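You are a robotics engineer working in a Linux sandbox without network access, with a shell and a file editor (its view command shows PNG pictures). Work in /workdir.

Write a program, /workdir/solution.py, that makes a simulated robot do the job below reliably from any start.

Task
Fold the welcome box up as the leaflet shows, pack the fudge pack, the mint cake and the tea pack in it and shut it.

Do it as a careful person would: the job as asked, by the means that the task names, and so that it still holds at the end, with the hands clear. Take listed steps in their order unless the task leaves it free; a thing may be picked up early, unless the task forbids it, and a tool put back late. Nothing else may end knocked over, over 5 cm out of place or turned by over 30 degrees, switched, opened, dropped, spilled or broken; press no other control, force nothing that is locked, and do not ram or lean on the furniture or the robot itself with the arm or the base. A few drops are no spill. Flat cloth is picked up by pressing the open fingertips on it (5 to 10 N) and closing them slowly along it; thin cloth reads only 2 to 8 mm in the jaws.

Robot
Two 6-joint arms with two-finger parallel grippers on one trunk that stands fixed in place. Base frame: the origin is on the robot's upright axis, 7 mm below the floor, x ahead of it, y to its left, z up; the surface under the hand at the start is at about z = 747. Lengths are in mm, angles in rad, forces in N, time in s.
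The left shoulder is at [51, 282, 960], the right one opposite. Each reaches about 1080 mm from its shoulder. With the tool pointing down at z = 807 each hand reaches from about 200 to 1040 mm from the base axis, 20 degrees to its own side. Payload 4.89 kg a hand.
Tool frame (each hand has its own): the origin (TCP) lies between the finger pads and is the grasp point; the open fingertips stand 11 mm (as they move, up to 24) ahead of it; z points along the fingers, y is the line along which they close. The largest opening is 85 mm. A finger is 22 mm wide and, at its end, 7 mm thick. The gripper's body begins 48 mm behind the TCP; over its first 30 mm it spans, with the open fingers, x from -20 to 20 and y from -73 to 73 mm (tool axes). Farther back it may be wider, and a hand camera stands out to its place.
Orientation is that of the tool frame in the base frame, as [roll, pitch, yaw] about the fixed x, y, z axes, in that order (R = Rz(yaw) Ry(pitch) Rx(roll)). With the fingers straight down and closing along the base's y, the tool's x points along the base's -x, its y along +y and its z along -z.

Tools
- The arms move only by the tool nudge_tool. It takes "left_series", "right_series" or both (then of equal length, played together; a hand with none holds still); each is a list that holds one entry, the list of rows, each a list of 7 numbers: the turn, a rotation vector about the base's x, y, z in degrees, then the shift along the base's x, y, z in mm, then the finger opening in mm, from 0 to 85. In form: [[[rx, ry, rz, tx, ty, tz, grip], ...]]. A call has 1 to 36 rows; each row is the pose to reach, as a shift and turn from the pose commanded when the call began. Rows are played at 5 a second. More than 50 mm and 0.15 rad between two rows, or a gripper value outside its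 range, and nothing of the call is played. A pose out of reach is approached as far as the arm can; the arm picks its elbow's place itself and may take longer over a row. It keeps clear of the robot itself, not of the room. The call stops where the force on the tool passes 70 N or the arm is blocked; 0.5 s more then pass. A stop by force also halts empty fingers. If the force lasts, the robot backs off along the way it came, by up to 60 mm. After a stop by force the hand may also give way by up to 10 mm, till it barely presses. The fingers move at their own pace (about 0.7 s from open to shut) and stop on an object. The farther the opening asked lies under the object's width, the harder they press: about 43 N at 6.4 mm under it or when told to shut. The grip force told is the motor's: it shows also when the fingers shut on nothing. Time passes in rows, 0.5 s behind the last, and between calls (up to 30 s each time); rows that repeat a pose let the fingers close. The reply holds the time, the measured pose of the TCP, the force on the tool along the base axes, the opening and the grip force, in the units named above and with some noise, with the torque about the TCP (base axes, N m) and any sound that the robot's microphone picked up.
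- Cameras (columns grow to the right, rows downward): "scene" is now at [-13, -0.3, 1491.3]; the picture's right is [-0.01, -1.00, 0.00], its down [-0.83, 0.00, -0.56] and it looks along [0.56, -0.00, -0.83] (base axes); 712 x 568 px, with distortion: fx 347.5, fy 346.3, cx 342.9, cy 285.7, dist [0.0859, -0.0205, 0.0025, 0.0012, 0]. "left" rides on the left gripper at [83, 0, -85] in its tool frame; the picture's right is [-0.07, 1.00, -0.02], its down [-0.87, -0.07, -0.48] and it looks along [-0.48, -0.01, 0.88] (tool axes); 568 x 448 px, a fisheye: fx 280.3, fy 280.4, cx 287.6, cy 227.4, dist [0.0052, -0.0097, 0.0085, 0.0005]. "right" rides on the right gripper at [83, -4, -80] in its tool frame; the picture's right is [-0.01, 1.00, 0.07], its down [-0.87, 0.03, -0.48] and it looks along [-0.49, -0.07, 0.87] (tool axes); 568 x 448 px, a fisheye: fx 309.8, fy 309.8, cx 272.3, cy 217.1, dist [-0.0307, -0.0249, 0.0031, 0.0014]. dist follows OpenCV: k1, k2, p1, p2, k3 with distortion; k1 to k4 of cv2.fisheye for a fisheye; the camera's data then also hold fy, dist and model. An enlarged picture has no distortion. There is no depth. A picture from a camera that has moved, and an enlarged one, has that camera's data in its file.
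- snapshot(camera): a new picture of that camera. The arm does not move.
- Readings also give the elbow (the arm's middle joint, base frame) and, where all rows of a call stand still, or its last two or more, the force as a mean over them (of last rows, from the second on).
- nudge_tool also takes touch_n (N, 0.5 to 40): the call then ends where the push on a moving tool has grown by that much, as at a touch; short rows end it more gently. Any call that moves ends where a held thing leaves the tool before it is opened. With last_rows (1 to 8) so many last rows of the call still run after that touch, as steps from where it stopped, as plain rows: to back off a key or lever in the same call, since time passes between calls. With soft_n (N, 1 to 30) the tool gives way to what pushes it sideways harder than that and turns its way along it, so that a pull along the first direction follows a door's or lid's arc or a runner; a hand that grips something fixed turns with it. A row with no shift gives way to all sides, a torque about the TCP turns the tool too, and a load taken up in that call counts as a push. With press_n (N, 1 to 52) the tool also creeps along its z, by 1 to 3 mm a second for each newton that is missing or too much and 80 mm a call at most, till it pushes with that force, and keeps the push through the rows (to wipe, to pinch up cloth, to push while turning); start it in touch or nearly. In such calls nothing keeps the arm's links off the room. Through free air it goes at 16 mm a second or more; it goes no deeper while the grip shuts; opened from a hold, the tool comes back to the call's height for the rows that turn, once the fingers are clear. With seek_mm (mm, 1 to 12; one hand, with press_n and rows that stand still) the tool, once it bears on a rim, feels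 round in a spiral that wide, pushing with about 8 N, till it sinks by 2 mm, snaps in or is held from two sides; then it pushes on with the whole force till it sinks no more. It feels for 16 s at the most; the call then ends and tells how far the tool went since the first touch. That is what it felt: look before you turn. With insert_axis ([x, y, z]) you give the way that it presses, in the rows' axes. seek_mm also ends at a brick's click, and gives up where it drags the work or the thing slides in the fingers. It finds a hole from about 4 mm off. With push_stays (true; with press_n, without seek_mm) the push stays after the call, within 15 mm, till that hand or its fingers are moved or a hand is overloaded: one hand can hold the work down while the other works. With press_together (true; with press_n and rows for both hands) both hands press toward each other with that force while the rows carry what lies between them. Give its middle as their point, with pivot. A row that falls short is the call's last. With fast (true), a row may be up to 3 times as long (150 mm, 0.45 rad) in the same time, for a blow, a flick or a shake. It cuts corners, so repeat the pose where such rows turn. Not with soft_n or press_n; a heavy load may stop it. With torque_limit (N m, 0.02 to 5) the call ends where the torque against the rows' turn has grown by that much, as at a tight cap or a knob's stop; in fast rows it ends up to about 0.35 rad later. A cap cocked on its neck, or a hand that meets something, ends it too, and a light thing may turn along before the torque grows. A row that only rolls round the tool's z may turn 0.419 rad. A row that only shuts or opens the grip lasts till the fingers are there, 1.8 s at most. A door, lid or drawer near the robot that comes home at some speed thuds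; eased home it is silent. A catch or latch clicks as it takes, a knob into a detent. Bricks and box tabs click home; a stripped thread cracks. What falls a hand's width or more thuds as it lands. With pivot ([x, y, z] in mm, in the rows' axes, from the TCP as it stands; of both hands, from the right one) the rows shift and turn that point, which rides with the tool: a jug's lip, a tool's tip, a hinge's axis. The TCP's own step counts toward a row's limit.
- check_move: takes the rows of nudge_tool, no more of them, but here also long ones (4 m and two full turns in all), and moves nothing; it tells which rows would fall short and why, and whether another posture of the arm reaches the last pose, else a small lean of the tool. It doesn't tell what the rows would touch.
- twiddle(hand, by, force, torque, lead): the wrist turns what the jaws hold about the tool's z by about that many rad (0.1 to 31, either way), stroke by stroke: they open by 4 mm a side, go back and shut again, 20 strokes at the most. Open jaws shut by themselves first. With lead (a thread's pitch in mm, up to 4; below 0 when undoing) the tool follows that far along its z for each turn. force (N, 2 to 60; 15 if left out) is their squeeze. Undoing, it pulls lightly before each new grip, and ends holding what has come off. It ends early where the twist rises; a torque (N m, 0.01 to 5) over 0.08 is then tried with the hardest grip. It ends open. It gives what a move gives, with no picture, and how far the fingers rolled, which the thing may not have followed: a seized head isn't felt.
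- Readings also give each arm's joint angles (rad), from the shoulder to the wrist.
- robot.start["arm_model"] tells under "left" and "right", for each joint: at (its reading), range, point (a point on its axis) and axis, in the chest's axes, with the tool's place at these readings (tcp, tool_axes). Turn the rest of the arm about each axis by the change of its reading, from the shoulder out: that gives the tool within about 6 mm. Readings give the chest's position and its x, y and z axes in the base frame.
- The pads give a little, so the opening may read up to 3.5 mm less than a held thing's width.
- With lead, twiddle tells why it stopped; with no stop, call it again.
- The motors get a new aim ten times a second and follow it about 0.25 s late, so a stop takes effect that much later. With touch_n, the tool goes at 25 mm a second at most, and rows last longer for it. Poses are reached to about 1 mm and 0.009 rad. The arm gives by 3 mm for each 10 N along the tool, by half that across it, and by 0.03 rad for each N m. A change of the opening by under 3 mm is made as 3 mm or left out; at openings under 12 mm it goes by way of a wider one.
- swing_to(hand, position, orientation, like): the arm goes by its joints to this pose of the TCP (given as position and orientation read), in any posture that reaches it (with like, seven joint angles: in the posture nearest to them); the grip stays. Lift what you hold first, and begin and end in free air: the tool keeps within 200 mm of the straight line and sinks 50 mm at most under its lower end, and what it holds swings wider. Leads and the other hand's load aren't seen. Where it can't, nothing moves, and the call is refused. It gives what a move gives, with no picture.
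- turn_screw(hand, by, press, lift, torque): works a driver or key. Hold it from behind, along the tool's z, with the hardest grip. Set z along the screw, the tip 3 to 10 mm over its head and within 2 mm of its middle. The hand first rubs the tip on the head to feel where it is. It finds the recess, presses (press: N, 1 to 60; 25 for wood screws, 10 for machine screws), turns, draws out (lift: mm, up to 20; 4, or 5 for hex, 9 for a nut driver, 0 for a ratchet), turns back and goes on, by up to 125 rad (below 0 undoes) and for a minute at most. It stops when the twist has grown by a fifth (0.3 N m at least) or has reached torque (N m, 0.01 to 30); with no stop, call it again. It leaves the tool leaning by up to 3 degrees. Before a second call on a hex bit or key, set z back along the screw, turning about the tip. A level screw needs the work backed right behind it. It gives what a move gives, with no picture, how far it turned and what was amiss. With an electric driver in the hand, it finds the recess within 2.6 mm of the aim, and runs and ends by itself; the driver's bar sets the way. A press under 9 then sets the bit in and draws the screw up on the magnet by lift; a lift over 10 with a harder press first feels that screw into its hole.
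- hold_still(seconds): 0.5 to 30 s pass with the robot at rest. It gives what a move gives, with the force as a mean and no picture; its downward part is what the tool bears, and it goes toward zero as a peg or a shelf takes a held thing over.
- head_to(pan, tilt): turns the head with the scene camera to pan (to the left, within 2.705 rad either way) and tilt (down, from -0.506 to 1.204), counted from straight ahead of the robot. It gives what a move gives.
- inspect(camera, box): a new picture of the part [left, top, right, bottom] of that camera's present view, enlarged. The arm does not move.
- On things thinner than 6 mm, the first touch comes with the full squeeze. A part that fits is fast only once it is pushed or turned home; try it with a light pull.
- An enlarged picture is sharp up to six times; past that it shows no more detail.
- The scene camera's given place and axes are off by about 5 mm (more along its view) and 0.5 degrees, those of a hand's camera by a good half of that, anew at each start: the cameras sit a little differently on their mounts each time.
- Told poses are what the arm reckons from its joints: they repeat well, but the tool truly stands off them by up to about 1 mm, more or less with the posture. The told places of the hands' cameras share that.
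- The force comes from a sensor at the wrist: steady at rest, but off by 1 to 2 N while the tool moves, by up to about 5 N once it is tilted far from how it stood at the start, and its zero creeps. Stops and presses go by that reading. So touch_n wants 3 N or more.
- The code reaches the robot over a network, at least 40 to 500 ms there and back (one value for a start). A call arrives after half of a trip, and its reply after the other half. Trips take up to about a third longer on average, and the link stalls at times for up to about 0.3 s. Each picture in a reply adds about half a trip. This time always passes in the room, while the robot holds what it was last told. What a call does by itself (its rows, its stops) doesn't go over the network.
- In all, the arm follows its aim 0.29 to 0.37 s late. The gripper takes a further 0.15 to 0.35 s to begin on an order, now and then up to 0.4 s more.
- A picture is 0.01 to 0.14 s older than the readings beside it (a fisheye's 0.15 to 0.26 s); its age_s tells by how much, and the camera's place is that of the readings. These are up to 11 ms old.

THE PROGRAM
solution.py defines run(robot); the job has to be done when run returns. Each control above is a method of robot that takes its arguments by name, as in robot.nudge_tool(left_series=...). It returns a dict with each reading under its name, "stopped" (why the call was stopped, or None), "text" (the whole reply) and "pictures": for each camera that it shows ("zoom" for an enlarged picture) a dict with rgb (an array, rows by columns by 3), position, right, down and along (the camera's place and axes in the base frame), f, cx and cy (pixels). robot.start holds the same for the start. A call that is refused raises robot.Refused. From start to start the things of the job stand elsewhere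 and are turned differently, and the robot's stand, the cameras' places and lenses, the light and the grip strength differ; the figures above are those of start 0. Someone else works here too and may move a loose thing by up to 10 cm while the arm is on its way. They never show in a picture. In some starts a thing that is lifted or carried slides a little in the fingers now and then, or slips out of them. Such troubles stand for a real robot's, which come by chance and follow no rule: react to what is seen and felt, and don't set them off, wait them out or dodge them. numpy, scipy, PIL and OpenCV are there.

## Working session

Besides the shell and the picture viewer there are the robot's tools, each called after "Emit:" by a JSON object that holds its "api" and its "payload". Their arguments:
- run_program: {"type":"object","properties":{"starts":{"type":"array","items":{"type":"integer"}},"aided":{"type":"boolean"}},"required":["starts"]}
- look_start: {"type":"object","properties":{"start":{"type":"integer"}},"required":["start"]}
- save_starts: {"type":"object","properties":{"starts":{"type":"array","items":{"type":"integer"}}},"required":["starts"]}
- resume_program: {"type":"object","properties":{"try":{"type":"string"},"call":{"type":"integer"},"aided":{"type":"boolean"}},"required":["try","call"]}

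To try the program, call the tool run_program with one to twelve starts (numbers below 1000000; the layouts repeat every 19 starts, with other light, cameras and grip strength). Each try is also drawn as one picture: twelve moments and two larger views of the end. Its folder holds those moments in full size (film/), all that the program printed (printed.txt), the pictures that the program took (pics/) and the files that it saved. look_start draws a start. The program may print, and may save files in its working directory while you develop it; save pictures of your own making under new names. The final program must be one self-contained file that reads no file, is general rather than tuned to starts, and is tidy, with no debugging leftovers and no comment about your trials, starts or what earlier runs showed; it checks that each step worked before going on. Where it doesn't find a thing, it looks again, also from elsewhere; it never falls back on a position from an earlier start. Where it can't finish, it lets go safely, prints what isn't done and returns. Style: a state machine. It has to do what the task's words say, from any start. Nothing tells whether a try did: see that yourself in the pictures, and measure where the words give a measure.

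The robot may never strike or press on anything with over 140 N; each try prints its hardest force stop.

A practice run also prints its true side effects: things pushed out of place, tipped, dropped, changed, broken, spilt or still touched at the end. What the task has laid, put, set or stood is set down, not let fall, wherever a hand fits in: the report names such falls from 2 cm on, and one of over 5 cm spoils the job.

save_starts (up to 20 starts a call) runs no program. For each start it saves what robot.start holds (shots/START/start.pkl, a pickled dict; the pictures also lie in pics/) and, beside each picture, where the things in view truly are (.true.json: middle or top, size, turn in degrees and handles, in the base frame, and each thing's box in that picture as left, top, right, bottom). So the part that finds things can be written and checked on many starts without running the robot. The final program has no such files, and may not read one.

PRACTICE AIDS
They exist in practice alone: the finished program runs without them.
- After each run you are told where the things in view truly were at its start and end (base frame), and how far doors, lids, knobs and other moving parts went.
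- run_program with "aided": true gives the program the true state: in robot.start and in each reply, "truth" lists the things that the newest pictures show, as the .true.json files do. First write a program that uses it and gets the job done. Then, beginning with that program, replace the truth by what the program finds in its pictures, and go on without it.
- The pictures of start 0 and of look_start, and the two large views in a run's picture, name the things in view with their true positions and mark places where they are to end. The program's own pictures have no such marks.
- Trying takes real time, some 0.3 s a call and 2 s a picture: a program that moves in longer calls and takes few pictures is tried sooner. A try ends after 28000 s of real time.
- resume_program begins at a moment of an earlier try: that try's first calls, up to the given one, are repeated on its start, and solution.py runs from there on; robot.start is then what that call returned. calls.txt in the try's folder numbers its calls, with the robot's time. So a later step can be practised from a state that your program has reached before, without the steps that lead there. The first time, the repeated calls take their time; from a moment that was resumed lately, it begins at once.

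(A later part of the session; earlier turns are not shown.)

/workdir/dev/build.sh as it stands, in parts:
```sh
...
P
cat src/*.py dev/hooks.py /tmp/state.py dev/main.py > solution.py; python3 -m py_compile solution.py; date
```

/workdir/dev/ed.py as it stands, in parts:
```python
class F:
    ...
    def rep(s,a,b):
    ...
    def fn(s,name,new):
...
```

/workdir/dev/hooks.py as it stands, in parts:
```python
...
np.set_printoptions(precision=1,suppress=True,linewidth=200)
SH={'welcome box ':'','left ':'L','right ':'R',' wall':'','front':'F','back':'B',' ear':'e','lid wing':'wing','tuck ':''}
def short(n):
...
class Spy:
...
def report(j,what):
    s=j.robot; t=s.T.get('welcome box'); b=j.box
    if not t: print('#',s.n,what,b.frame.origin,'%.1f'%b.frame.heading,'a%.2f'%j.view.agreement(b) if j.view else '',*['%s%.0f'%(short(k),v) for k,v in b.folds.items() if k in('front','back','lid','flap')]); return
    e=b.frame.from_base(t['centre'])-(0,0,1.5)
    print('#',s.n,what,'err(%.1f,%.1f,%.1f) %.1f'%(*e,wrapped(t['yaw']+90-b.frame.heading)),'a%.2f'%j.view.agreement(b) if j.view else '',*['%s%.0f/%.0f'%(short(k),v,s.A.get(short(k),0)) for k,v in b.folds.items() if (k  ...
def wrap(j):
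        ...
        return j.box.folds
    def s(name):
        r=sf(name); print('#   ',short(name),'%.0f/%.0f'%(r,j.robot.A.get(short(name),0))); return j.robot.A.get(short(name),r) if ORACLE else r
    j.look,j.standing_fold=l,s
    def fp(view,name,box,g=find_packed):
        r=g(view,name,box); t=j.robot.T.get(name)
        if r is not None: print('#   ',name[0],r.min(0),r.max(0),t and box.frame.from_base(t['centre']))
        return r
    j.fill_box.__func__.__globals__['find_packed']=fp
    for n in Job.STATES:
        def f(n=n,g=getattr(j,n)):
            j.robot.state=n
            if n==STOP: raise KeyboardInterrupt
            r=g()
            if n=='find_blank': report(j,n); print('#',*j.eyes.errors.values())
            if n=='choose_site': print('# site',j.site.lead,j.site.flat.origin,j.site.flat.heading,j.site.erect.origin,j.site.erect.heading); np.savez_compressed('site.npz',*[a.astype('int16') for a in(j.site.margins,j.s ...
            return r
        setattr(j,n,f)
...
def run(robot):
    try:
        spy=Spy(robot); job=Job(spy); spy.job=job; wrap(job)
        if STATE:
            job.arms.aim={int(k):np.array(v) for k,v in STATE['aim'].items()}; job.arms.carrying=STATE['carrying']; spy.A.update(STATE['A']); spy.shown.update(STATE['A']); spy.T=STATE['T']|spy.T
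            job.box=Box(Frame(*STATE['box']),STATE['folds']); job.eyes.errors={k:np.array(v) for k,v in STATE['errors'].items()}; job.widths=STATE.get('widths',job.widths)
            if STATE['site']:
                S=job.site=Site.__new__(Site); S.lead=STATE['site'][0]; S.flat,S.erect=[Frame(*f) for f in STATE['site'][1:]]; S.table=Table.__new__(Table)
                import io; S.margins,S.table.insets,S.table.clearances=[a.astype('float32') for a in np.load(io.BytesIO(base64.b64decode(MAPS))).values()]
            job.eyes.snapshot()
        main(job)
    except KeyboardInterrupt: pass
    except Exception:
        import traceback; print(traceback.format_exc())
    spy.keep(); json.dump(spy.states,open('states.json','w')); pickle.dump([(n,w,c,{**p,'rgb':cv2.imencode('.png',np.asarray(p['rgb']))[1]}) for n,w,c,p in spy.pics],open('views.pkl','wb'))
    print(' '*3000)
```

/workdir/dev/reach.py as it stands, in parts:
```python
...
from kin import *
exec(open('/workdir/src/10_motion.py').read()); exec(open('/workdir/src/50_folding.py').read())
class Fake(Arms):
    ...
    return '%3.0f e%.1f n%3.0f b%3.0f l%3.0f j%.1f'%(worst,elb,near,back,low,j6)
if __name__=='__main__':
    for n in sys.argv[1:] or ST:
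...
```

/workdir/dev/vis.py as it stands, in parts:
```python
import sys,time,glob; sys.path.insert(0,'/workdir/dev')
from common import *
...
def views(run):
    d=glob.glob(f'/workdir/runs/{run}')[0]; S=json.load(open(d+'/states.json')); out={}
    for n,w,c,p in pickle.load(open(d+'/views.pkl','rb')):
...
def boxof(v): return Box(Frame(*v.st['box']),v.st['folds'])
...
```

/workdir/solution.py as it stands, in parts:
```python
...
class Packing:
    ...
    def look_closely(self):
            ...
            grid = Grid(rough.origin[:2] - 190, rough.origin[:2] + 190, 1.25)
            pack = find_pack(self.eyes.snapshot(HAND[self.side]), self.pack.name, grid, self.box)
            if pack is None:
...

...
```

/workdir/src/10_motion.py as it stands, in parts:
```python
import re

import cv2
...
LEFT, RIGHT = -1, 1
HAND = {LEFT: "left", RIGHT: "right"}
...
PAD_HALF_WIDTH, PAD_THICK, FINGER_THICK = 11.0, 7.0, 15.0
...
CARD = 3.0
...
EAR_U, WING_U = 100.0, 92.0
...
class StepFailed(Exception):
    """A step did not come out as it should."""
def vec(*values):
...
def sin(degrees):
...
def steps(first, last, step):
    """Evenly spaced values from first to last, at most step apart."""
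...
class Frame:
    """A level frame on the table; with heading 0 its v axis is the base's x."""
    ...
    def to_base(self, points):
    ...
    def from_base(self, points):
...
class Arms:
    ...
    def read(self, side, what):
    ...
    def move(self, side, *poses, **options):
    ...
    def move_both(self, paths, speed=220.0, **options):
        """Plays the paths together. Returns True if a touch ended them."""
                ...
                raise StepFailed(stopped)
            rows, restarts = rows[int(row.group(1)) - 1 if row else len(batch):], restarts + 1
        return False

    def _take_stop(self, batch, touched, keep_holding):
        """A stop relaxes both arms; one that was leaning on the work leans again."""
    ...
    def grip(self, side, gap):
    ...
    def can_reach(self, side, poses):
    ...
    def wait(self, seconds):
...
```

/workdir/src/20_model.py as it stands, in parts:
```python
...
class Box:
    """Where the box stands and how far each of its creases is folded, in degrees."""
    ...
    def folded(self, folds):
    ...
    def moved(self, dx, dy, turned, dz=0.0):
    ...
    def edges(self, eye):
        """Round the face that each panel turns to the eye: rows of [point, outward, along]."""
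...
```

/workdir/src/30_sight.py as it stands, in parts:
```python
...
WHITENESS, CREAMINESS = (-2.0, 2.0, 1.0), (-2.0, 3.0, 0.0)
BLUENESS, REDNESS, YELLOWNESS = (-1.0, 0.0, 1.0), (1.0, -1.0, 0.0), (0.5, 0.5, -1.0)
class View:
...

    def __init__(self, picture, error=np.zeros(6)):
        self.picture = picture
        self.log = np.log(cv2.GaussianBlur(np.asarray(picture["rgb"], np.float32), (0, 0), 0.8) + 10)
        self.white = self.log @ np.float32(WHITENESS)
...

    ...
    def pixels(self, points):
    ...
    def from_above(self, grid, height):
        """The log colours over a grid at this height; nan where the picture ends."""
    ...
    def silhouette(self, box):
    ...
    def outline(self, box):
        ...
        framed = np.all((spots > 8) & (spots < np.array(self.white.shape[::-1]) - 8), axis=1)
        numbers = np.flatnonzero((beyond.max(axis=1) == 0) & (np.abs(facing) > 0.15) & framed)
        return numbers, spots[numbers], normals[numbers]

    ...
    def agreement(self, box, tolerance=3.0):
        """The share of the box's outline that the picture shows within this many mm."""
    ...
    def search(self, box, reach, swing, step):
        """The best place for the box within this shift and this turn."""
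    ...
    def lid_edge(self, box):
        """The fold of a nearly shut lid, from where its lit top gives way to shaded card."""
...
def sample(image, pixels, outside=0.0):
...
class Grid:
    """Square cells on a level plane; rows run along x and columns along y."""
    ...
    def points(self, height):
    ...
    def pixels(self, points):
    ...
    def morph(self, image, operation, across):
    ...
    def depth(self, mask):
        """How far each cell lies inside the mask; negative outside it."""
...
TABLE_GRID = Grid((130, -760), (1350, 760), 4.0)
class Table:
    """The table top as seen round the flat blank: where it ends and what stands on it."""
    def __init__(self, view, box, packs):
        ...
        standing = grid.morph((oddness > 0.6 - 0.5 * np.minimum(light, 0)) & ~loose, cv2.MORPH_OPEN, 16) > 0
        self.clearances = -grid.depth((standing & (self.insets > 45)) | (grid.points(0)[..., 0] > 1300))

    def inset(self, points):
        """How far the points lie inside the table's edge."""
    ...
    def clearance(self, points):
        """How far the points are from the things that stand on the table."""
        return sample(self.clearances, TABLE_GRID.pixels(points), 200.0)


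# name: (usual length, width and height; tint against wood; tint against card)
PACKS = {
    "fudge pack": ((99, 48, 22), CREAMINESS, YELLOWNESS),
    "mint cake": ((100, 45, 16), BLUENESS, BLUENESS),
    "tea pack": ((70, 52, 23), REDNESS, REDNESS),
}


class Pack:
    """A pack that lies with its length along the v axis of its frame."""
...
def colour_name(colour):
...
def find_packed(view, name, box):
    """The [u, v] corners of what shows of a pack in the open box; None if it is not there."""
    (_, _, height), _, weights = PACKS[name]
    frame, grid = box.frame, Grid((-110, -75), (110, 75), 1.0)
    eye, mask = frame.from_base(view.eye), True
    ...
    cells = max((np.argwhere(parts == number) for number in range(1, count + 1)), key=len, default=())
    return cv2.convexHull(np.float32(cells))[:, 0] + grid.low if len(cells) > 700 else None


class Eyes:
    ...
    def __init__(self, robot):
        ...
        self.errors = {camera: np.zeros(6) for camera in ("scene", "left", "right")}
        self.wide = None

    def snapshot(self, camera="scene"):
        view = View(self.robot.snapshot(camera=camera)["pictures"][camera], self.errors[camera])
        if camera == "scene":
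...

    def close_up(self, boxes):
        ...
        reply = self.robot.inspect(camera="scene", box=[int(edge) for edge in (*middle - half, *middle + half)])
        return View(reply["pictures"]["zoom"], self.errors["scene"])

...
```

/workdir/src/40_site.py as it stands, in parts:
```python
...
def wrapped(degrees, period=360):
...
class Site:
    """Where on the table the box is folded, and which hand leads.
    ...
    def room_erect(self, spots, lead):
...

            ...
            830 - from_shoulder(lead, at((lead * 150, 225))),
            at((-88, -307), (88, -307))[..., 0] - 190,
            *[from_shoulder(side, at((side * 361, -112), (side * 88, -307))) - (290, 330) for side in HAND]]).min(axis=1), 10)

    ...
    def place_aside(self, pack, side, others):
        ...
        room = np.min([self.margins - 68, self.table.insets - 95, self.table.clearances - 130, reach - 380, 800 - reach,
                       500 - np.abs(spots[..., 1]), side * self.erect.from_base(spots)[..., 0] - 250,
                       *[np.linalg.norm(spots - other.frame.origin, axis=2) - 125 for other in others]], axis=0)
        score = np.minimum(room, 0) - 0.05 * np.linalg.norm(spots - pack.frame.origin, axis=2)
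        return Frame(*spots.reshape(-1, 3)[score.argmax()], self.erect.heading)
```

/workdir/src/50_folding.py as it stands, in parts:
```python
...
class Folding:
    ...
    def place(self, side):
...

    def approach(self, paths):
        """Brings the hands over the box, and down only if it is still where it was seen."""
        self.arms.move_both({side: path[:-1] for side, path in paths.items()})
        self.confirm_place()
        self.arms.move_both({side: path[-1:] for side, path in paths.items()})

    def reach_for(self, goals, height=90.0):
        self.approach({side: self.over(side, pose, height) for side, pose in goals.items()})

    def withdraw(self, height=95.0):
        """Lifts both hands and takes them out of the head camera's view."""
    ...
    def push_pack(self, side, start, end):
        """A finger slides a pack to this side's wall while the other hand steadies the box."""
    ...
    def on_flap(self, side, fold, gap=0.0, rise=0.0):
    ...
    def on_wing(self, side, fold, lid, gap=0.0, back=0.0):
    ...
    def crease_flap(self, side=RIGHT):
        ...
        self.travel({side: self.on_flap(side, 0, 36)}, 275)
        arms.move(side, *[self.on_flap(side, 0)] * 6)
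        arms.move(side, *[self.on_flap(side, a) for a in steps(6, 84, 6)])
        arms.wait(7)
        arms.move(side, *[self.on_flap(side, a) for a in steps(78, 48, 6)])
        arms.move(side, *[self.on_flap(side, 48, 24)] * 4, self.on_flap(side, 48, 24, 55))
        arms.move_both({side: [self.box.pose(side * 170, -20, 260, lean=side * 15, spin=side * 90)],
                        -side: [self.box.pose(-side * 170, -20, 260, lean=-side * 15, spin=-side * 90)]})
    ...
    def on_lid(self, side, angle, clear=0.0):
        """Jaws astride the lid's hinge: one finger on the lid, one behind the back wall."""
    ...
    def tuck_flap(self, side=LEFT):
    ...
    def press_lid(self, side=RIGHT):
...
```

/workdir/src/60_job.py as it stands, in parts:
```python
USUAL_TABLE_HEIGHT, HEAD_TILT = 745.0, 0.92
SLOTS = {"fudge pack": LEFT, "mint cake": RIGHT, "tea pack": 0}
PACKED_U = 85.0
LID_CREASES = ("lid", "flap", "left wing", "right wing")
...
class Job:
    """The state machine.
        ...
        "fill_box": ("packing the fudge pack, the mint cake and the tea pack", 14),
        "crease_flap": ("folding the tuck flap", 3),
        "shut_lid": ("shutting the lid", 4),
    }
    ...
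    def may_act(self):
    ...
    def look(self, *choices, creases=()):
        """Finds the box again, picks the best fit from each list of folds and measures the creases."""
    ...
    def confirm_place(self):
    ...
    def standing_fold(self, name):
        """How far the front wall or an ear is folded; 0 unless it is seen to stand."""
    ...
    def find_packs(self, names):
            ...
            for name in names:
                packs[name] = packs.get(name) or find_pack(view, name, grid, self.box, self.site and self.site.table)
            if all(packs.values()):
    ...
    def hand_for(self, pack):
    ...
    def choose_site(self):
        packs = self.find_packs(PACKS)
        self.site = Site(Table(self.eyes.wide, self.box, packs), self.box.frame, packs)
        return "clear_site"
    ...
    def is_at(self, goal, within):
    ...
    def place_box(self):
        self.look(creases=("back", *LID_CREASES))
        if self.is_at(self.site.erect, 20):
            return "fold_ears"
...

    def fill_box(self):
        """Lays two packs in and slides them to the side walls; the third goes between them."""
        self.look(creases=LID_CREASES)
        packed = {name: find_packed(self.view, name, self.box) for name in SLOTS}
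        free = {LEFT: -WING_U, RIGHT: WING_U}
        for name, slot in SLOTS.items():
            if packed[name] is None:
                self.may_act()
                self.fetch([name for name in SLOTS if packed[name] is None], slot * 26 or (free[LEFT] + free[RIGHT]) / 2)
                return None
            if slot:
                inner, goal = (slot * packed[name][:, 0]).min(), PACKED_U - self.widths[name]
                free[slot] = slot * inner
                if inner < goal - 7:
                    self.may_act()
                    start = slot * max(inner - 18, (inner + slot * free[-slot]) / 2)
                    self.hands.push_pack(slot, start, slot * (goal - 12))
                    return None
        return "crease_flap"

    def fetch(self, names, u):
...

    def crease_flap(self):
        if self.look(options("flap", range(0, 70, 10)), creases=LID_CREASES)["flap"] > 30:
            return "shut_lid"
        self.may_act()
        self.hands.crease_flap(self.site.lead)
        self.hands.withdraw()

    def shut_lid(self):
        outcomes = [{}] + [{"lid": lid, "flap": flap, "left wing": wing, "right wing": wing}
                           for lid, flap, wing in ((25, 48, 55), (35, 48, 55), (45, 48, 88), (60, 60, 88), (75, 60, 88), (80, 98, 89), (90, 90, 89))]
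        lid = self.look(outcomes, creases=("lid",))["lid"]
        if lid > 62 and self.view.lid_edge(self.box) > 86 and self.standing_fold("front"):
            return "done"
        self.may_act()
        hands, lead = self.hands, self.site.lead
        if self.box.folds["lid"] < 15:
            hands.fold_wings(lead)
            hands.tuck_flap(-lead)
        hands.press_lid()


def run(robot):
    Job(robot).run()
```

View /tmp/a.png

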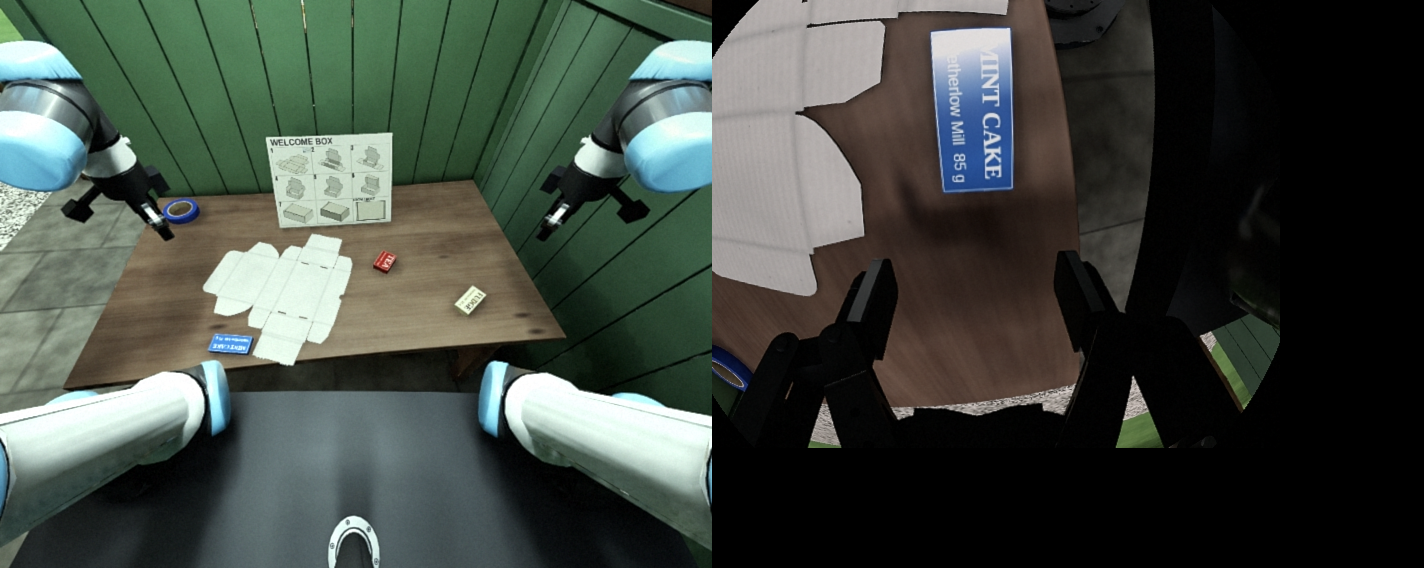

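```bash
cd /workdir
grep -E 'carry|set_down' runs/061_start5/printed.txt | cut -c1-110 | grep '@'
cat > src/55_packing.py <<'E'


class Packing:
    """One hand's moves with a pack, which it holds across its width."""

    PITCH, ROOM, CLEAR = 12.0, 22.0, 35.0

    def __init__(self, arms, eyes, box, side, pack):
        self.arms, self.eyes, self.box, self.side, self.pack = arms, eyes, box, side, pack
        self.pitch = self.PITCH

    @property
    def tips(self):
        """How high above the pack's underside the fingertips take hold."""
        return (9.7 if self.pack.name == MIDDLE_PACK else 4.2) + PAD_HALF_WIDTH * abs(sin(self.pitch))

    def at(self, frame, lift, u=0.0, v=0.0, gap=None):
        return frame.pose(u, v, self.tips + lift, pitch=self.pitch, gap=self.arms.aim[self.side][6] if gap is None else gap)

    def viewpoint(self, frame):
        return frame.pose(0, 55, 95, pitch=min(self.pitch, 0), gap=self.pack.width + self.ROOM)

    def gate(self):
        """The place beside the box from which the pack goes in."""
        return Frame(*self.box.frame.to_base([self.side * 200, 0, 0]), self.box.frame.heading)

    def over_wall(self, u):
        frame = self.box.frame
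        return [self.at(frame, self.CLEAR, self.side * 170), self.at(frame, 84, self.side * 145), self.at(frame, 84, u, 2)]

    def can_bring_to(self, goal):
        frame = self.pack.frame
        way = [self.at(frame, 50), self.at(frame, 0), self.at(frame, self.CLEAR), self.at(goal, self.CLEAR), self.at(goal, 0)]
        return self.arms.can_reach(self.side, [self.viewpoint(frame), *way])

    def seen_near(self, frame, lift=0.0):
        """The pack as the hand's camera shows it, and how far its corners are from where they were expected."""
        grid = Grid(frame.origin[:2] - 190, frame.origin[:2] + 190, 1.25)
        pack = find_pack(self.eyes.snapshot(HAND[self.side]), self.pack.name, grid, self.box, lift)
        if pack is None:
            raise StepFailed(f"the {self.pack.name} is not where it should be")
        turned = wrapped(pack.frame.heading - frame.heading, 180)
        pack.frame = Frame(*pack.frame.origin, frame.heading + turned)
        return pack, np.hypot(np.linalg.norm(pack.frame.origin - frame.origin), 50 * sin(turned))

    def line_up(self):
        """Brings the open jaws just over the pack, following it if it has been moved."""
        arms, side = self.arms, self.side
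        for _ in range(4):
            arms.move(side, self.viewpoint(self.pack.frame))
            self.pack, offset = self.seen_near(self.pack.frame)
            if offset < 18:
                frame, gap = self.pack.frame, self.pack.width + self.ROOM
                arms.move(side, self.at(frame, 50, gap=gap), self.at(frame, 26, gap=gap))
                if self.seen_near(frame)[1] < 8:
                    return
        raise StepFailed(f"the {self.pack.name} does not stay put")

    def take(self):
        arms, side = self.arms, self.side
        self.line_up()
        frame, width = self.pack.frame, self.pack.width
        if arms.move(side, self.at(frame, 0), touch_n=5) and frame.from_base(arms.aim[side][:3])[2] > self.tips + 3:
            raise StepFailed(f"a finger met something beside the {self.pack.name}")
        for gap in np.arange(width - 3.5, width - 18, -3.2):
            held = arms.grip(side, gap)
            if arms.read(side, "grip_force") > 13:
                self.pack.width, arms.carrying = held + 2, True
                return
        raise StepFailed(f"the jaws found no {self.pack.name}")

    def is_held(self):
        return self.arms.read(self.side, "grip_force") > 4

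    def carry(self, *poses):
        self.arms.move(self.side, *poses, speed=150)
        if not self.is_held():
            raise StepFailed(f"the {self.pack.name} slipped out")

    def set_down(self, frame, floor=0.0, u=0.0, v=0.0, leeway=np.inf):
        arms, side = self.arms, self.side
        arms.move(side, self.at(frame, floor - 5, u, v), touch_n=4)
        if frame.from_base(arms.aim[side][:3])[2] > floor + self.tips + leeway:
            raise StepFailed(f"the {self.pack.name} met something on its way down")
        arms.carrying = False
        arms.grip(side, self.pack.width + 7)
        arms.move(side, self.at(frame, floor + 38, u, v))

    @contextmanager
    def holding(self):
        """Takes the pack; if something then goes wrong, it is laid back where it was."""
        self.take()
        try:
            yield
        except StepFailed:
            if self.is_held():
                u, v, _ = self.box.frame.from_base(self.arms.aim[self.side][:3])
                way_out = self.over_wall(u)[::-1] if abs(u) < 170 and abs(v) < 30 else []
                self.carry(*way_out, self.at(self.pack.frame, self.CLEAR))
                self.set_down(self.pack.frame)
            raise

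    def put_aside(self, spot):
        """Moves the pack without turning it, leaning the hand if nothing else reaches."""
        origin, lying = self.pack.frame.origin, self.pack.frame.heading
        for self.pitch, heading in itertools.product((self.PITCH, -10, 28, -28), (lying, wrapped(lying + 180))):
            self.pack.frame, goal = Frame(*origin, heading), Frame(*spot, heading)
            if abs(heading) < 135 and self.can_bring_to(goal):
                with self.holding():
                    self.carry(self.at(self.pack.frame, self.CLEAR), self.at(goal, self.CLEAR), self.at(goal, 22))
                    self.set_down(goal)
                return
        raise StepFailed(f"the {self.pack.name} is out of reach")

    def put_in_box(self, u, confirm_place):
        gate, frame = self.gate(), self.box.frame
        with self.holding():
            gripped = self.seen_near(self.pack.frame)[0].frame
            expected = Frame(*gate.to_base(self.pack.frame.from_base(gripped.origin)), gate.heading)
            self.carry(self.at(self.pack.frame, self.CLEAR), self.at(gate, self.CLEAR))
            confirm_place()
            if self.seen_near(expected, self.CLEAR)[1] > 5:
                raise StepFailed(f"the {self.pack.name} slid in the jaws")
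            self.carry(*self.over_wall(u))
            self.set_down(frame, CARD, u, 2, leeway=18)
        self.arms.move(self.side, self.at(frame, 95, u, -5))
E
cat > /tmp/e.py <<'E'
import sys; sys.path.insert(0,'/workdir/dev')
from ed import F
f=F('src/10_motion.py')
f.rep("import re\n","import itertools\nimport re\nfrom contextlib import contextmanager\n")
f.rep('''            row = re.search(r"in row (\\d+)", self.reply["text"])
            self._take_stop(batch, touched, keep_holding=touched or unloaded)''','''            told = re.search(r"row (\\d+)", self.reply["text"])
            row = min(int(told.group(1)), len(batch)) if told else len(batch)
            self._take_stop(batch if touched else batch[:row], touched, keep_holding=touched or unloaded)''')
f.rep("rows[int(row.group(1)) - 1 if row else len(batch):]","rows[row - 1:]")

f=F('src/30_sight.py')
f.rep('''    def __init__(self, picture, error=np.zeros(6)):
        self.picture = picture
''','''    def __init__(self, picture, error=np.zeros(6), table=None):
        self.picture, self.table = picture, table
''')
f.rep('''        numbers = np.flatnonzero((beyond''','''        if self.table:
            framed &= self.table.is_bare_behind(edges[:, 0], self.eye)
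        numbers = np.flatnonzero((beyond''')
f.rep('''        self.clearances = -grid.depth((standing & (self.insets > 45)) | (grid.points(0)[..., 0] > 1300))
''','''        ahead = grid.points(0)[..., 0]
        standing = (standing & (self.insets > 45)) | (ahead > 1300)
        self.height, self.clearances = box.frame.origin[2], -grid.depth(standing)
        self.bareness = -grid.depth(np.maximum.accumulate(standing & (ahead > box.frame.origin[0] + 200), axis=0))
''')
f.rep('''TABLE_GRID.pixels(points), 200.0)
''','''TABLE_GRID.pixels(points), 200.0)

    def is_bare_behind(self, points, eye):
        """False for points that the eye sees against the leaflet or another standing thing."""
        behind = eye + (points - eye) * (eye[2] - self.height) / np.maximum(eye[2] - points[:, 2:], 1)
        return sample(self.bareness, TABLE_GRID.pixels(behind)) > 8
''')
f.rep('''REDNESS, REDNESS),
}
''','''REDNESS, REDNESS),
}
MIDDLE_PACK = "tea pack"
''')
f.fn('find_pack','''
def find_pack(view, name, grid, box, lift=0.0):
    """The best match for a pack that lies level, this high over the table, outside the box."""
    (length, width, height), weights, _ = PACKS[name]
    ground, masks = box.frame.origin[2], []
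    for level in ground + lift + vec(3, height):
        colours = view.from_above(grid, level)
        tint, white = colours @ np.float32(weights), colours @ np.float32(WHITENESS)
        card = grid.morph(sample(view.silhouette(box), view.pixels(grid.points(level))), cv2.MORPH_DILATE, 10) > 0
        blue = grid.morph(colours @ BLUENESS > 0.22, cv2.MORPH_DILATE, 8) > 0
        if weights == CREAMINESS:
            tint[card | blue] = np.nan
        elif weights == BLUENESS:
            tint = np.maximum(tint, 0)
        tint = grid.morph(np.nan_to_num(tint, nan=np.nanmedian(tint)), cv2.MORPH_CLOSE, 26 if weights == REDNESS else 14)
        excess = grid.morph(tint, cv2.MORPH_TOPHAT, 90)
        tinted = excess > np.maximum(0.22, 0.38 * grid.morph(excess, cv2.MORPH_DILATE, 30))
        glaring = (white > np.nanmedian(white[~card]) + 1.0) & ~card
        masks.append(ndimage.binary_fill_holes(grid.morph(tinted | glaring, cv2.MORPH_CLOSE, 5)))
    parts, count = ndimage.label(grid.morph(masks[0] & masks[1], cv2.MORPH_OPEN, 12))
    best = (22.0, None)
    for number in range(1, count + 1):
        part = parts == number
        (column, row), size, angle = cv2.minAreaRect(cv2.findNonZero(np.uint8(part)))
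        middle, (short, long) = grid.low + vec(row, column) * grid.cell, (np.sort(size) + 0.5) * grid.cell
        misfit = np.hypot(long - length, short - width) + 60 * max(0, 0.88 - part.sum() * grid.cell ** 2 / (short * long))
        on_table = view.table is None or view.table.inset([middle])[0] > -25
        if misfit < best[0] and on_table and colour_name(np.nanmean(colours[part], axis=0)) == name:
            heading = (-angle + (90 if size[0] > size[1] else 0) + 90) % 180 - 90
            best = (misfit, Pack(name, Frame(*middle, ground, heading), long, short))
    return best[1]
''')
f.rep("        self.wide = None\n","        self.wide = self.table = None\n")
f.rep("[camera], self.errors[camera])","[camera], self.errors[camera], self.table)").rep('["zoom"], self.errors["scene"])','["zoom"], self.errors["scene"], self.table)')

f=F('src/40_site.py')
f.rep("[..., 0] - 190,","[..., 0] - 226,")
f.rep("500 - np.abs(spots[..., 1]), side","spots[..., 0] - 340, 500 - np.abs(spots[..., 1]), side")
f.rep("return Frame(*spots.reshape(-1, 3)[score.argmax()], self.erect.heading)","return spots.reshape(-1, 3)[score.argmax()]")

f=F('src/50_folding.py')
f.fn('approach','''
    def approach(self, paths):
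        """Brings the hands close, gently over the last leg, and sees that the box is still in its place."""
        self.arms.move_both({side: path[:-1] for side, path in paths.items()})
        if self.arms.move_both({side: path[-1:] for side, path in paths.items()}, touch_n=7):
            raise StepFailed("a hand met something on its way")
        self.confirm_place()
''')
f.rep('''        arms.move(side, *[self.on_flap(side, 0)] * 6)
        arms.move(side, *[self.on_flap(side, a) for a in steps(6, 84, 6)])
        arms.wait(7)
''','''        arms.move(side, *[self.on_flap(side, 0)] * 6)
        self.check_pinch(side)
        arms.move(side, *[self.on_flap(side, a) for a in steps(6, 84, 6)])
        arms.wait(7)
        self.check_pinch(side)
''')
f.rep('''    def crease_flap(self''','''    def check_pinch(self, *sides):
        if not all(1.5 < self.arms.read(side, "finger_gap") < 6 for side in sides):
            raise StepFailed("the jaws have not got the card")

    def crease_flap(self''')
f.fn('fold_wings','''
    def fold_wings(self, side, wings, lid):
        """Both hands fold the wings and lower the lid; the hand of this side then keeps it down."""
        arms, pose = self.arms, self.box.pose

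        def paths(states):
            return {hand: [self.on_wing(hand, np.interp(share, [0, 1], [wings[hand], 96]), *rest) for share, *rest in states] for hand in HAND}

        self.approach(paths([(0, lid, 36, 110), (0, lid, 36, 35), (0, lid, 36)]))
        arms.move_both(paths([(0, lid)] * 6))
        self.check_pinch(*HAND)
        arms.move_both(paths([(share, lid) for share in steps(0.06, 1, 0.065)]))
        arms.wait(1)
        arms.move_both(paths([(1, angle) for angle in steps(lid + 4, 52, 4)]))
        arms.wait(3)
        self.check_pinch(*HAND)
        let_go = [(92, 52, 16)] * 4 + [(92, 52, 16, 33)]
        arms.move(side, *[self.on_wing(side, *state) for state in let_go], pose(side * 170, -60, 120, pitch=45))
        self.hold_lid(side)
        arms.move(-side, *[self.on_wing(-side, *state) for state in let_go], pose(-side * 165, -70, 110, pitch=50))

    def hold_lid(self, side):
        beside = self.box.pose(side * 160, 75, 125, lean=side * 15, pitch=-30, spin=side * 90, gap=70)
        self.arms.move(side, beside, self.on_lid(side, 52, 30), self.on_lid(side, 52, 8), self.on_lid(side, 52))
''')

f=F('src/60_job.py')
f.rep('''SLOTS = {"fudge pack": LEFT, "mint cake": RIGHT, "tea pack": 0}\n''','')
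f.rep("grid, self.box, self.site and self.site.table)","grid, self.box)")
f.rep("        self.site = Site(Table(self.eyes.wide, self.box, packs), self.box.frame, packs)","        self.eyes.table = Table(self.eyes.wide, self.box, packs)\n        self.site = Site(self.eyes.table, self.box.frame, packs)")
f.rep("if self.is_at(self.site.erect, 20):","if self.is_at(self.site.erect, 13 if self.acts_left > 1 else 25):")
f.fn('fill_box','''
    def fill_box(self):
        """Lays the long packs in and slides them to the side walls; the tea goes between them."""
        self.look(creases=LID_CREASES)
        spans = {name: span for name in PACKS if (span := find_packed(self.view, name, self.box)) is not None}
        missing = [name for name in PACKS if name not in spans]
        if not missing:
            return "crease_flap"
        self.may_act()
        row = sorted(spans, key=lambda name: spans[name].mean())
        gaps = np.concatenate([[-WING_U], *[spans[name] for name in row], [WING_U]]).reshape(-1, 2)
        widest = 1 if len(row) == 2 and gaps[1, 1] > gaps[1, 0] else np.diff(gaps).argmax()
        for index, name in enumerate(row):
            side = LEFT if index < widest else RIGHT
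            inner, goal = (side * spans[name]).min(), PACKED_U - self.widths[name]
            if inner < goal - 7 and index - widest in (-1, 0):
                self.hands.push_pack(side, side * max(inner - 18, side * gaps[widest].mean()), side * (goal - 12))
                return None
        self.fetch(self.find_packs(missing), gaps[widest].mean())
''')
f.fn('fetch','''
    def fetch(self, packs, free_u):
        pack, side = packs[0], self.hand_for(packs[0])
        packing = Packing(self.arms, self.eyes, self.box, side, pack)
        if not packing.can_bring_to(packing.gate()):
            self.put_aside(pack, packs)
            return
        u = free_u if pack.name == MIDDLE_PACK else 26 * np.sign(free_u or side)
        packing.put_in_box(np.clip(u, -26, 26), self.confirm_place)
        self.widths[pack.name] = packing.pack.width
        self.hands.withdraw()
''')
f.fn('crease_flap','''
    def crease_flap(self):
        self.look(creases=LID_CREASES)
        self.may_act()
        self.hands.crease_flap(self.site.lead)
        self.box = self.box.folded({"flap": 48})
        self.hands.withdraw()
        return "shut_lid"
''')
f.fn('shut_lid','''
    def shut_lid(self):
        outcomes = [{"lid": lid, "flap": flap, "left wing": wing, "right wing": wing} for lid, flap, wing in (
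            (-2, 48, 0), (-2, 48, 25), (-2, 48, 50), (10, 48, 55), (20, 48, 55), (32, 48, 55), (45, 48, 88), (58, 60, 88), (78, 98, 89), (90, 90, 89))]
        folds = self.look(outcomes, creases=("lid", "left wing", "right wing"))
        tucked = folds["lid"] > 62 and self.standing_fold("front")
        if tucked and self.view.lid_edge(self.box) > 86:
            return "done"
        self.may_act()
        hands, lead = self.hands, self.site.lead
        if folds["lid"] < 40:
            hands.fold_wings(lead, {side: folds[f"{hand} wing"] for side, hand in HAND.items()}, max(folds["lid"] + folds["back"] - 90, 0))
        elif not tucked:
            hands.hold_lid(lead)
        if not tucked:
            hands.tuck_flap(-lead)
        hands.press_lid()
''')
f=F('src/30_sight.py')
f.rep('"""The [u, v] corners of what shows of a pack in the open box; None if it is not there."""','"""From which u to which u a pack shows in the open box; None if it is not there."""')
f.rep("return cv2.convexHull(np.float32(cells))[:, 0] + grid.low if","return np.percentile(cells[:, 0], (0.5, 99.5)) + grid.low[0] if")
f.rep("Grid((-110, -75), (110, 75), 1.0)","Grid((-95, -62), (95, 62), 1.0)")
f=F('dev/hooks.py')
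f.rep("r.min(0),r.max(0),t and","r,t and")
f.rep("j.site.table.clearances)])","j.site.table.clearances,j.site.table.bareness)])").rep("S.table.insets,S.table.clearances=","S.table.insets,S.table.clearances,S.table.bareness=").rep("S.table=Table.__new__(Table)","S.table=job.eyes.table=Table.__new__(Table); S.table.height=S.flat.origin[2]")
f.rep("    for n in Job.STATES:\n","""    def sn(p,frame,lift=0.,g=Packing.seen_near):
        k,off=g(p,frame,lift); t=j.robot.T.get(k.name); print('#    seen',frame.from_base(k.frame.origin)[:2],'%.0fx%.0f off %.1f'%(k.length,k.width,off),t and frame.from_base(t['centre'])-(0,0,lift)); return k,off
    Packing.seen_near=sn
    for n in Job.STATES:
""")
E
python3 /tmp/e.py
cat > dev/replay.py <<'E'
"replay.py run_glob [state...]: runs each state's looking offline on the recorded pictures"
exec(open('/workdir/dev/vis.py').read())
SH={'left ':'L','right ':'R','front':'F','back':'B',' ear':'e'}
def short(n):
    for a,b in SH.items(): n=n.replace(a,b)
    return n
class Act(Exception): pass
class E:
    def close_up(s,b): return s.v
    def snapshot(s): s.wided=True; return s.v
class H:
    def __getattr__(s,n): raise Act(n)
Job.hands=H()
def table_of(V):
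    v=[v for v in V.values() if v.before['state']=='choose_site'][0]; b=boxof(v)
    return Table(v,b,[p for n in PACKS if (p:=find_pack(v,n,Grid((190, -680), (1100, 680), 2.5),b))])
if __name__=='__main__':
  for d in sorted(glob.glob('/workdir/runs/'+sys.argv[1])):
    r=d.split('/')[-1]; V=views(r); T=table_of(V)
    for n,v in V.items():
        st=v.before
        if v.cam!='zoom' or v.who!='look' or n-1 in V and V[n-1].who=='look' or (sys.argv[2:] and st['state'] not in sys.argv[2:]): continue
        v.table=T; j=Job.__new__(Job); j.eyes=E(); j.eyes.v=v; j.eyes.wided=False; j.arms=E(); j.arms.reply=1; j.view_taken_after=None; j.acts_left=3; j.box=Box(Frame(*st['box']),st['folds']); j.widths=st.get('widths')
        j.site=E(); j.site.lead=st['site'][0]; j.site.flat,j.site.erect=[Frame(*f) for f in st['site'][1:]]; j.site.track=lambda *a:[j.site.flat]
        def no(*a): raise Act('act')
        j.may_act=no
        try: out=getattr(j,st['state'])()
        except (Act,StepFailed) as e: out=str(e)
        t=st['T'].get('welcome box'); e=j.box.frame.from_base(t['centre'])[:2] if t else np.zeros(2)
        print(r[:3]+'/'+r[9:],n,st['state'],'->',out,'W'*j.eyes.wided,'a%.2f'%v.agreement(j.box),e if np.abs(e).max()>1.5 else '',*['%s%.0f/%.0f'%(short(k),x,st['A'][short(k)]) for k,x in j.box.folds.items() if short(k) in st['A'] and abs(x-st['A'][short(k)])>(14 if 'ear' in k else 6)])
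E
python3 dev/replay.py '061_start[156]' | grep -v -E 'place_blank|a(0.9.|1.00) *$'
```

```text
28 65s carry l(-461,110,27.4) F(-1,1,-1) g52.5/21 t@589,288,753,-6,t0
29 67s set_down l(-462,111,19.5) F(-1,0,1) g52.5/20 t@589,288,746,-6,t0
233 586s carry r(250,-11,41.3) F(1,1,-1) f@505,-314,744,-10,t0 stopped in row 8 (right hand): the held thing l
245 606s carry r(250,-10,41.6) F(1,1,-2) g42.9/13 f@490,-291,780,-7,t0
247 610s carry r(-26,0,81.2) F(0,0,-2) g42.9/14 f@535,-19,819,-7,t0
249 615s set_down r(-26,2,8.8) F(0,1,-0) g42.9/14 f@537,-19,747,-7,t0
277 666s carry r(250,-10,41.7) F(1,1,-1) g40.8/13 m@489,-291,778,-8,t0
279 670s carry r(26,1,81.2) F(1,1,-1) g40.8/13 m@528,-70,811,-7,t1
281 674s set_down r(26,1,14.0) F(0,0,-1) g40.8/13 m@528,-70,745,-7,t0
305 720s carry l(-250,-10,48.3) F(-1,0,-1) g52.8/21 t@552,205,781,-6,t0
307 724s carry l(-2,-0,87.1) F(-1,0,-1) g52.8/20 t@531,-42,820,-6,t0
309 729s set_down l(-2,2,16.0) F(-1,-0,-0) g52.8/20 t@533,-43,749,-6,t0
310 731s set_down l(-2,2,14.8) F(-1,-0,-1) f@542,23,747,-7,t0
061/1 79 raise_front -> raise_back  a0.91  LFe0/-22 RFe0/-22
061/1 105 raise_back -> place_box  a0.96  LFe0/-22
061/1 114 place_box -> act  a0.92  B80/87 LFe0/-22
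061/1 123 place_box -> fold_ears  a0.95  B79/87
061/1 236 roll_sides -> fill_box  a0.94  Rwing-6/1
061/1 367 shut_lid -> act  a0.93  F70/90 lid91/76 flap98/-0
061/1 373 shut_lid -> act  a0.95  F70/90 lid89/76 flap98/-0
061/1 379 shut_lid -> act  a0.93  F70/90 lid91/76 flap98/-1
061/1 385 shut_lid -> act  a0.90  F67/90 lid89/77 flap98/-1
061/5 96 raise_back -> place_box  a0.98 [1.7 1.4] B87/148
061/5 105 place_box -> act  a0.98  B81/148
061/5 118 fold_ears -> act  a0.97 [1.6 0.9]
061/5 131 fold_ears -> square_walls  a0.99 [1.5 0.5] lid-9/-3
061/5 144 square_walls -> roll_sides  a0.99 [1.5 1.7]
061/5 235 fill_box -> act  a0.99 [1.5 1. ]
061/5 254 fill_box -> act  a0.98 [1.7 1.6]
061/5 264 fill_box -> act  a0.98 [1.8 1.6]
061/5 286 fill_box -> act  a0.98 [1.8 0.9]
061/5 296 fill_box -> act  a0.98 [1.6 1.7]
061/5 314 fill_box -> crease_flap  a0.99 [2.1 1.3]
061/5 328 crease_flap -> act  a0.95 [1.8 1.2] flap-1/48
061/5 338 shut_lid -> the box does not look as it should W a0.63  Lwing0/80 Rwing1/80
061/5 344 shut_lid -> act  a0.97 [1.6 1.3]
061/5 358 shut_lid -> act  a0.97 [1.5 1.3]
061/6 92 raise_back -> place_box  a0.99  B87/147
061/6 203 roll_sides -> fill_box  a0.87 
061/6 304 shut_lid -> act  a0.88  F72/90 flap98/0
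061/6 310 shut_lid -> act  a0.88  F73/90 flap98/-0
061/6 316 shut_lid -> act  a0.88  F74/90 flap98/-0
061/6 322 shut_lid -> act  a0.88  F74/90 flap98/-0
```

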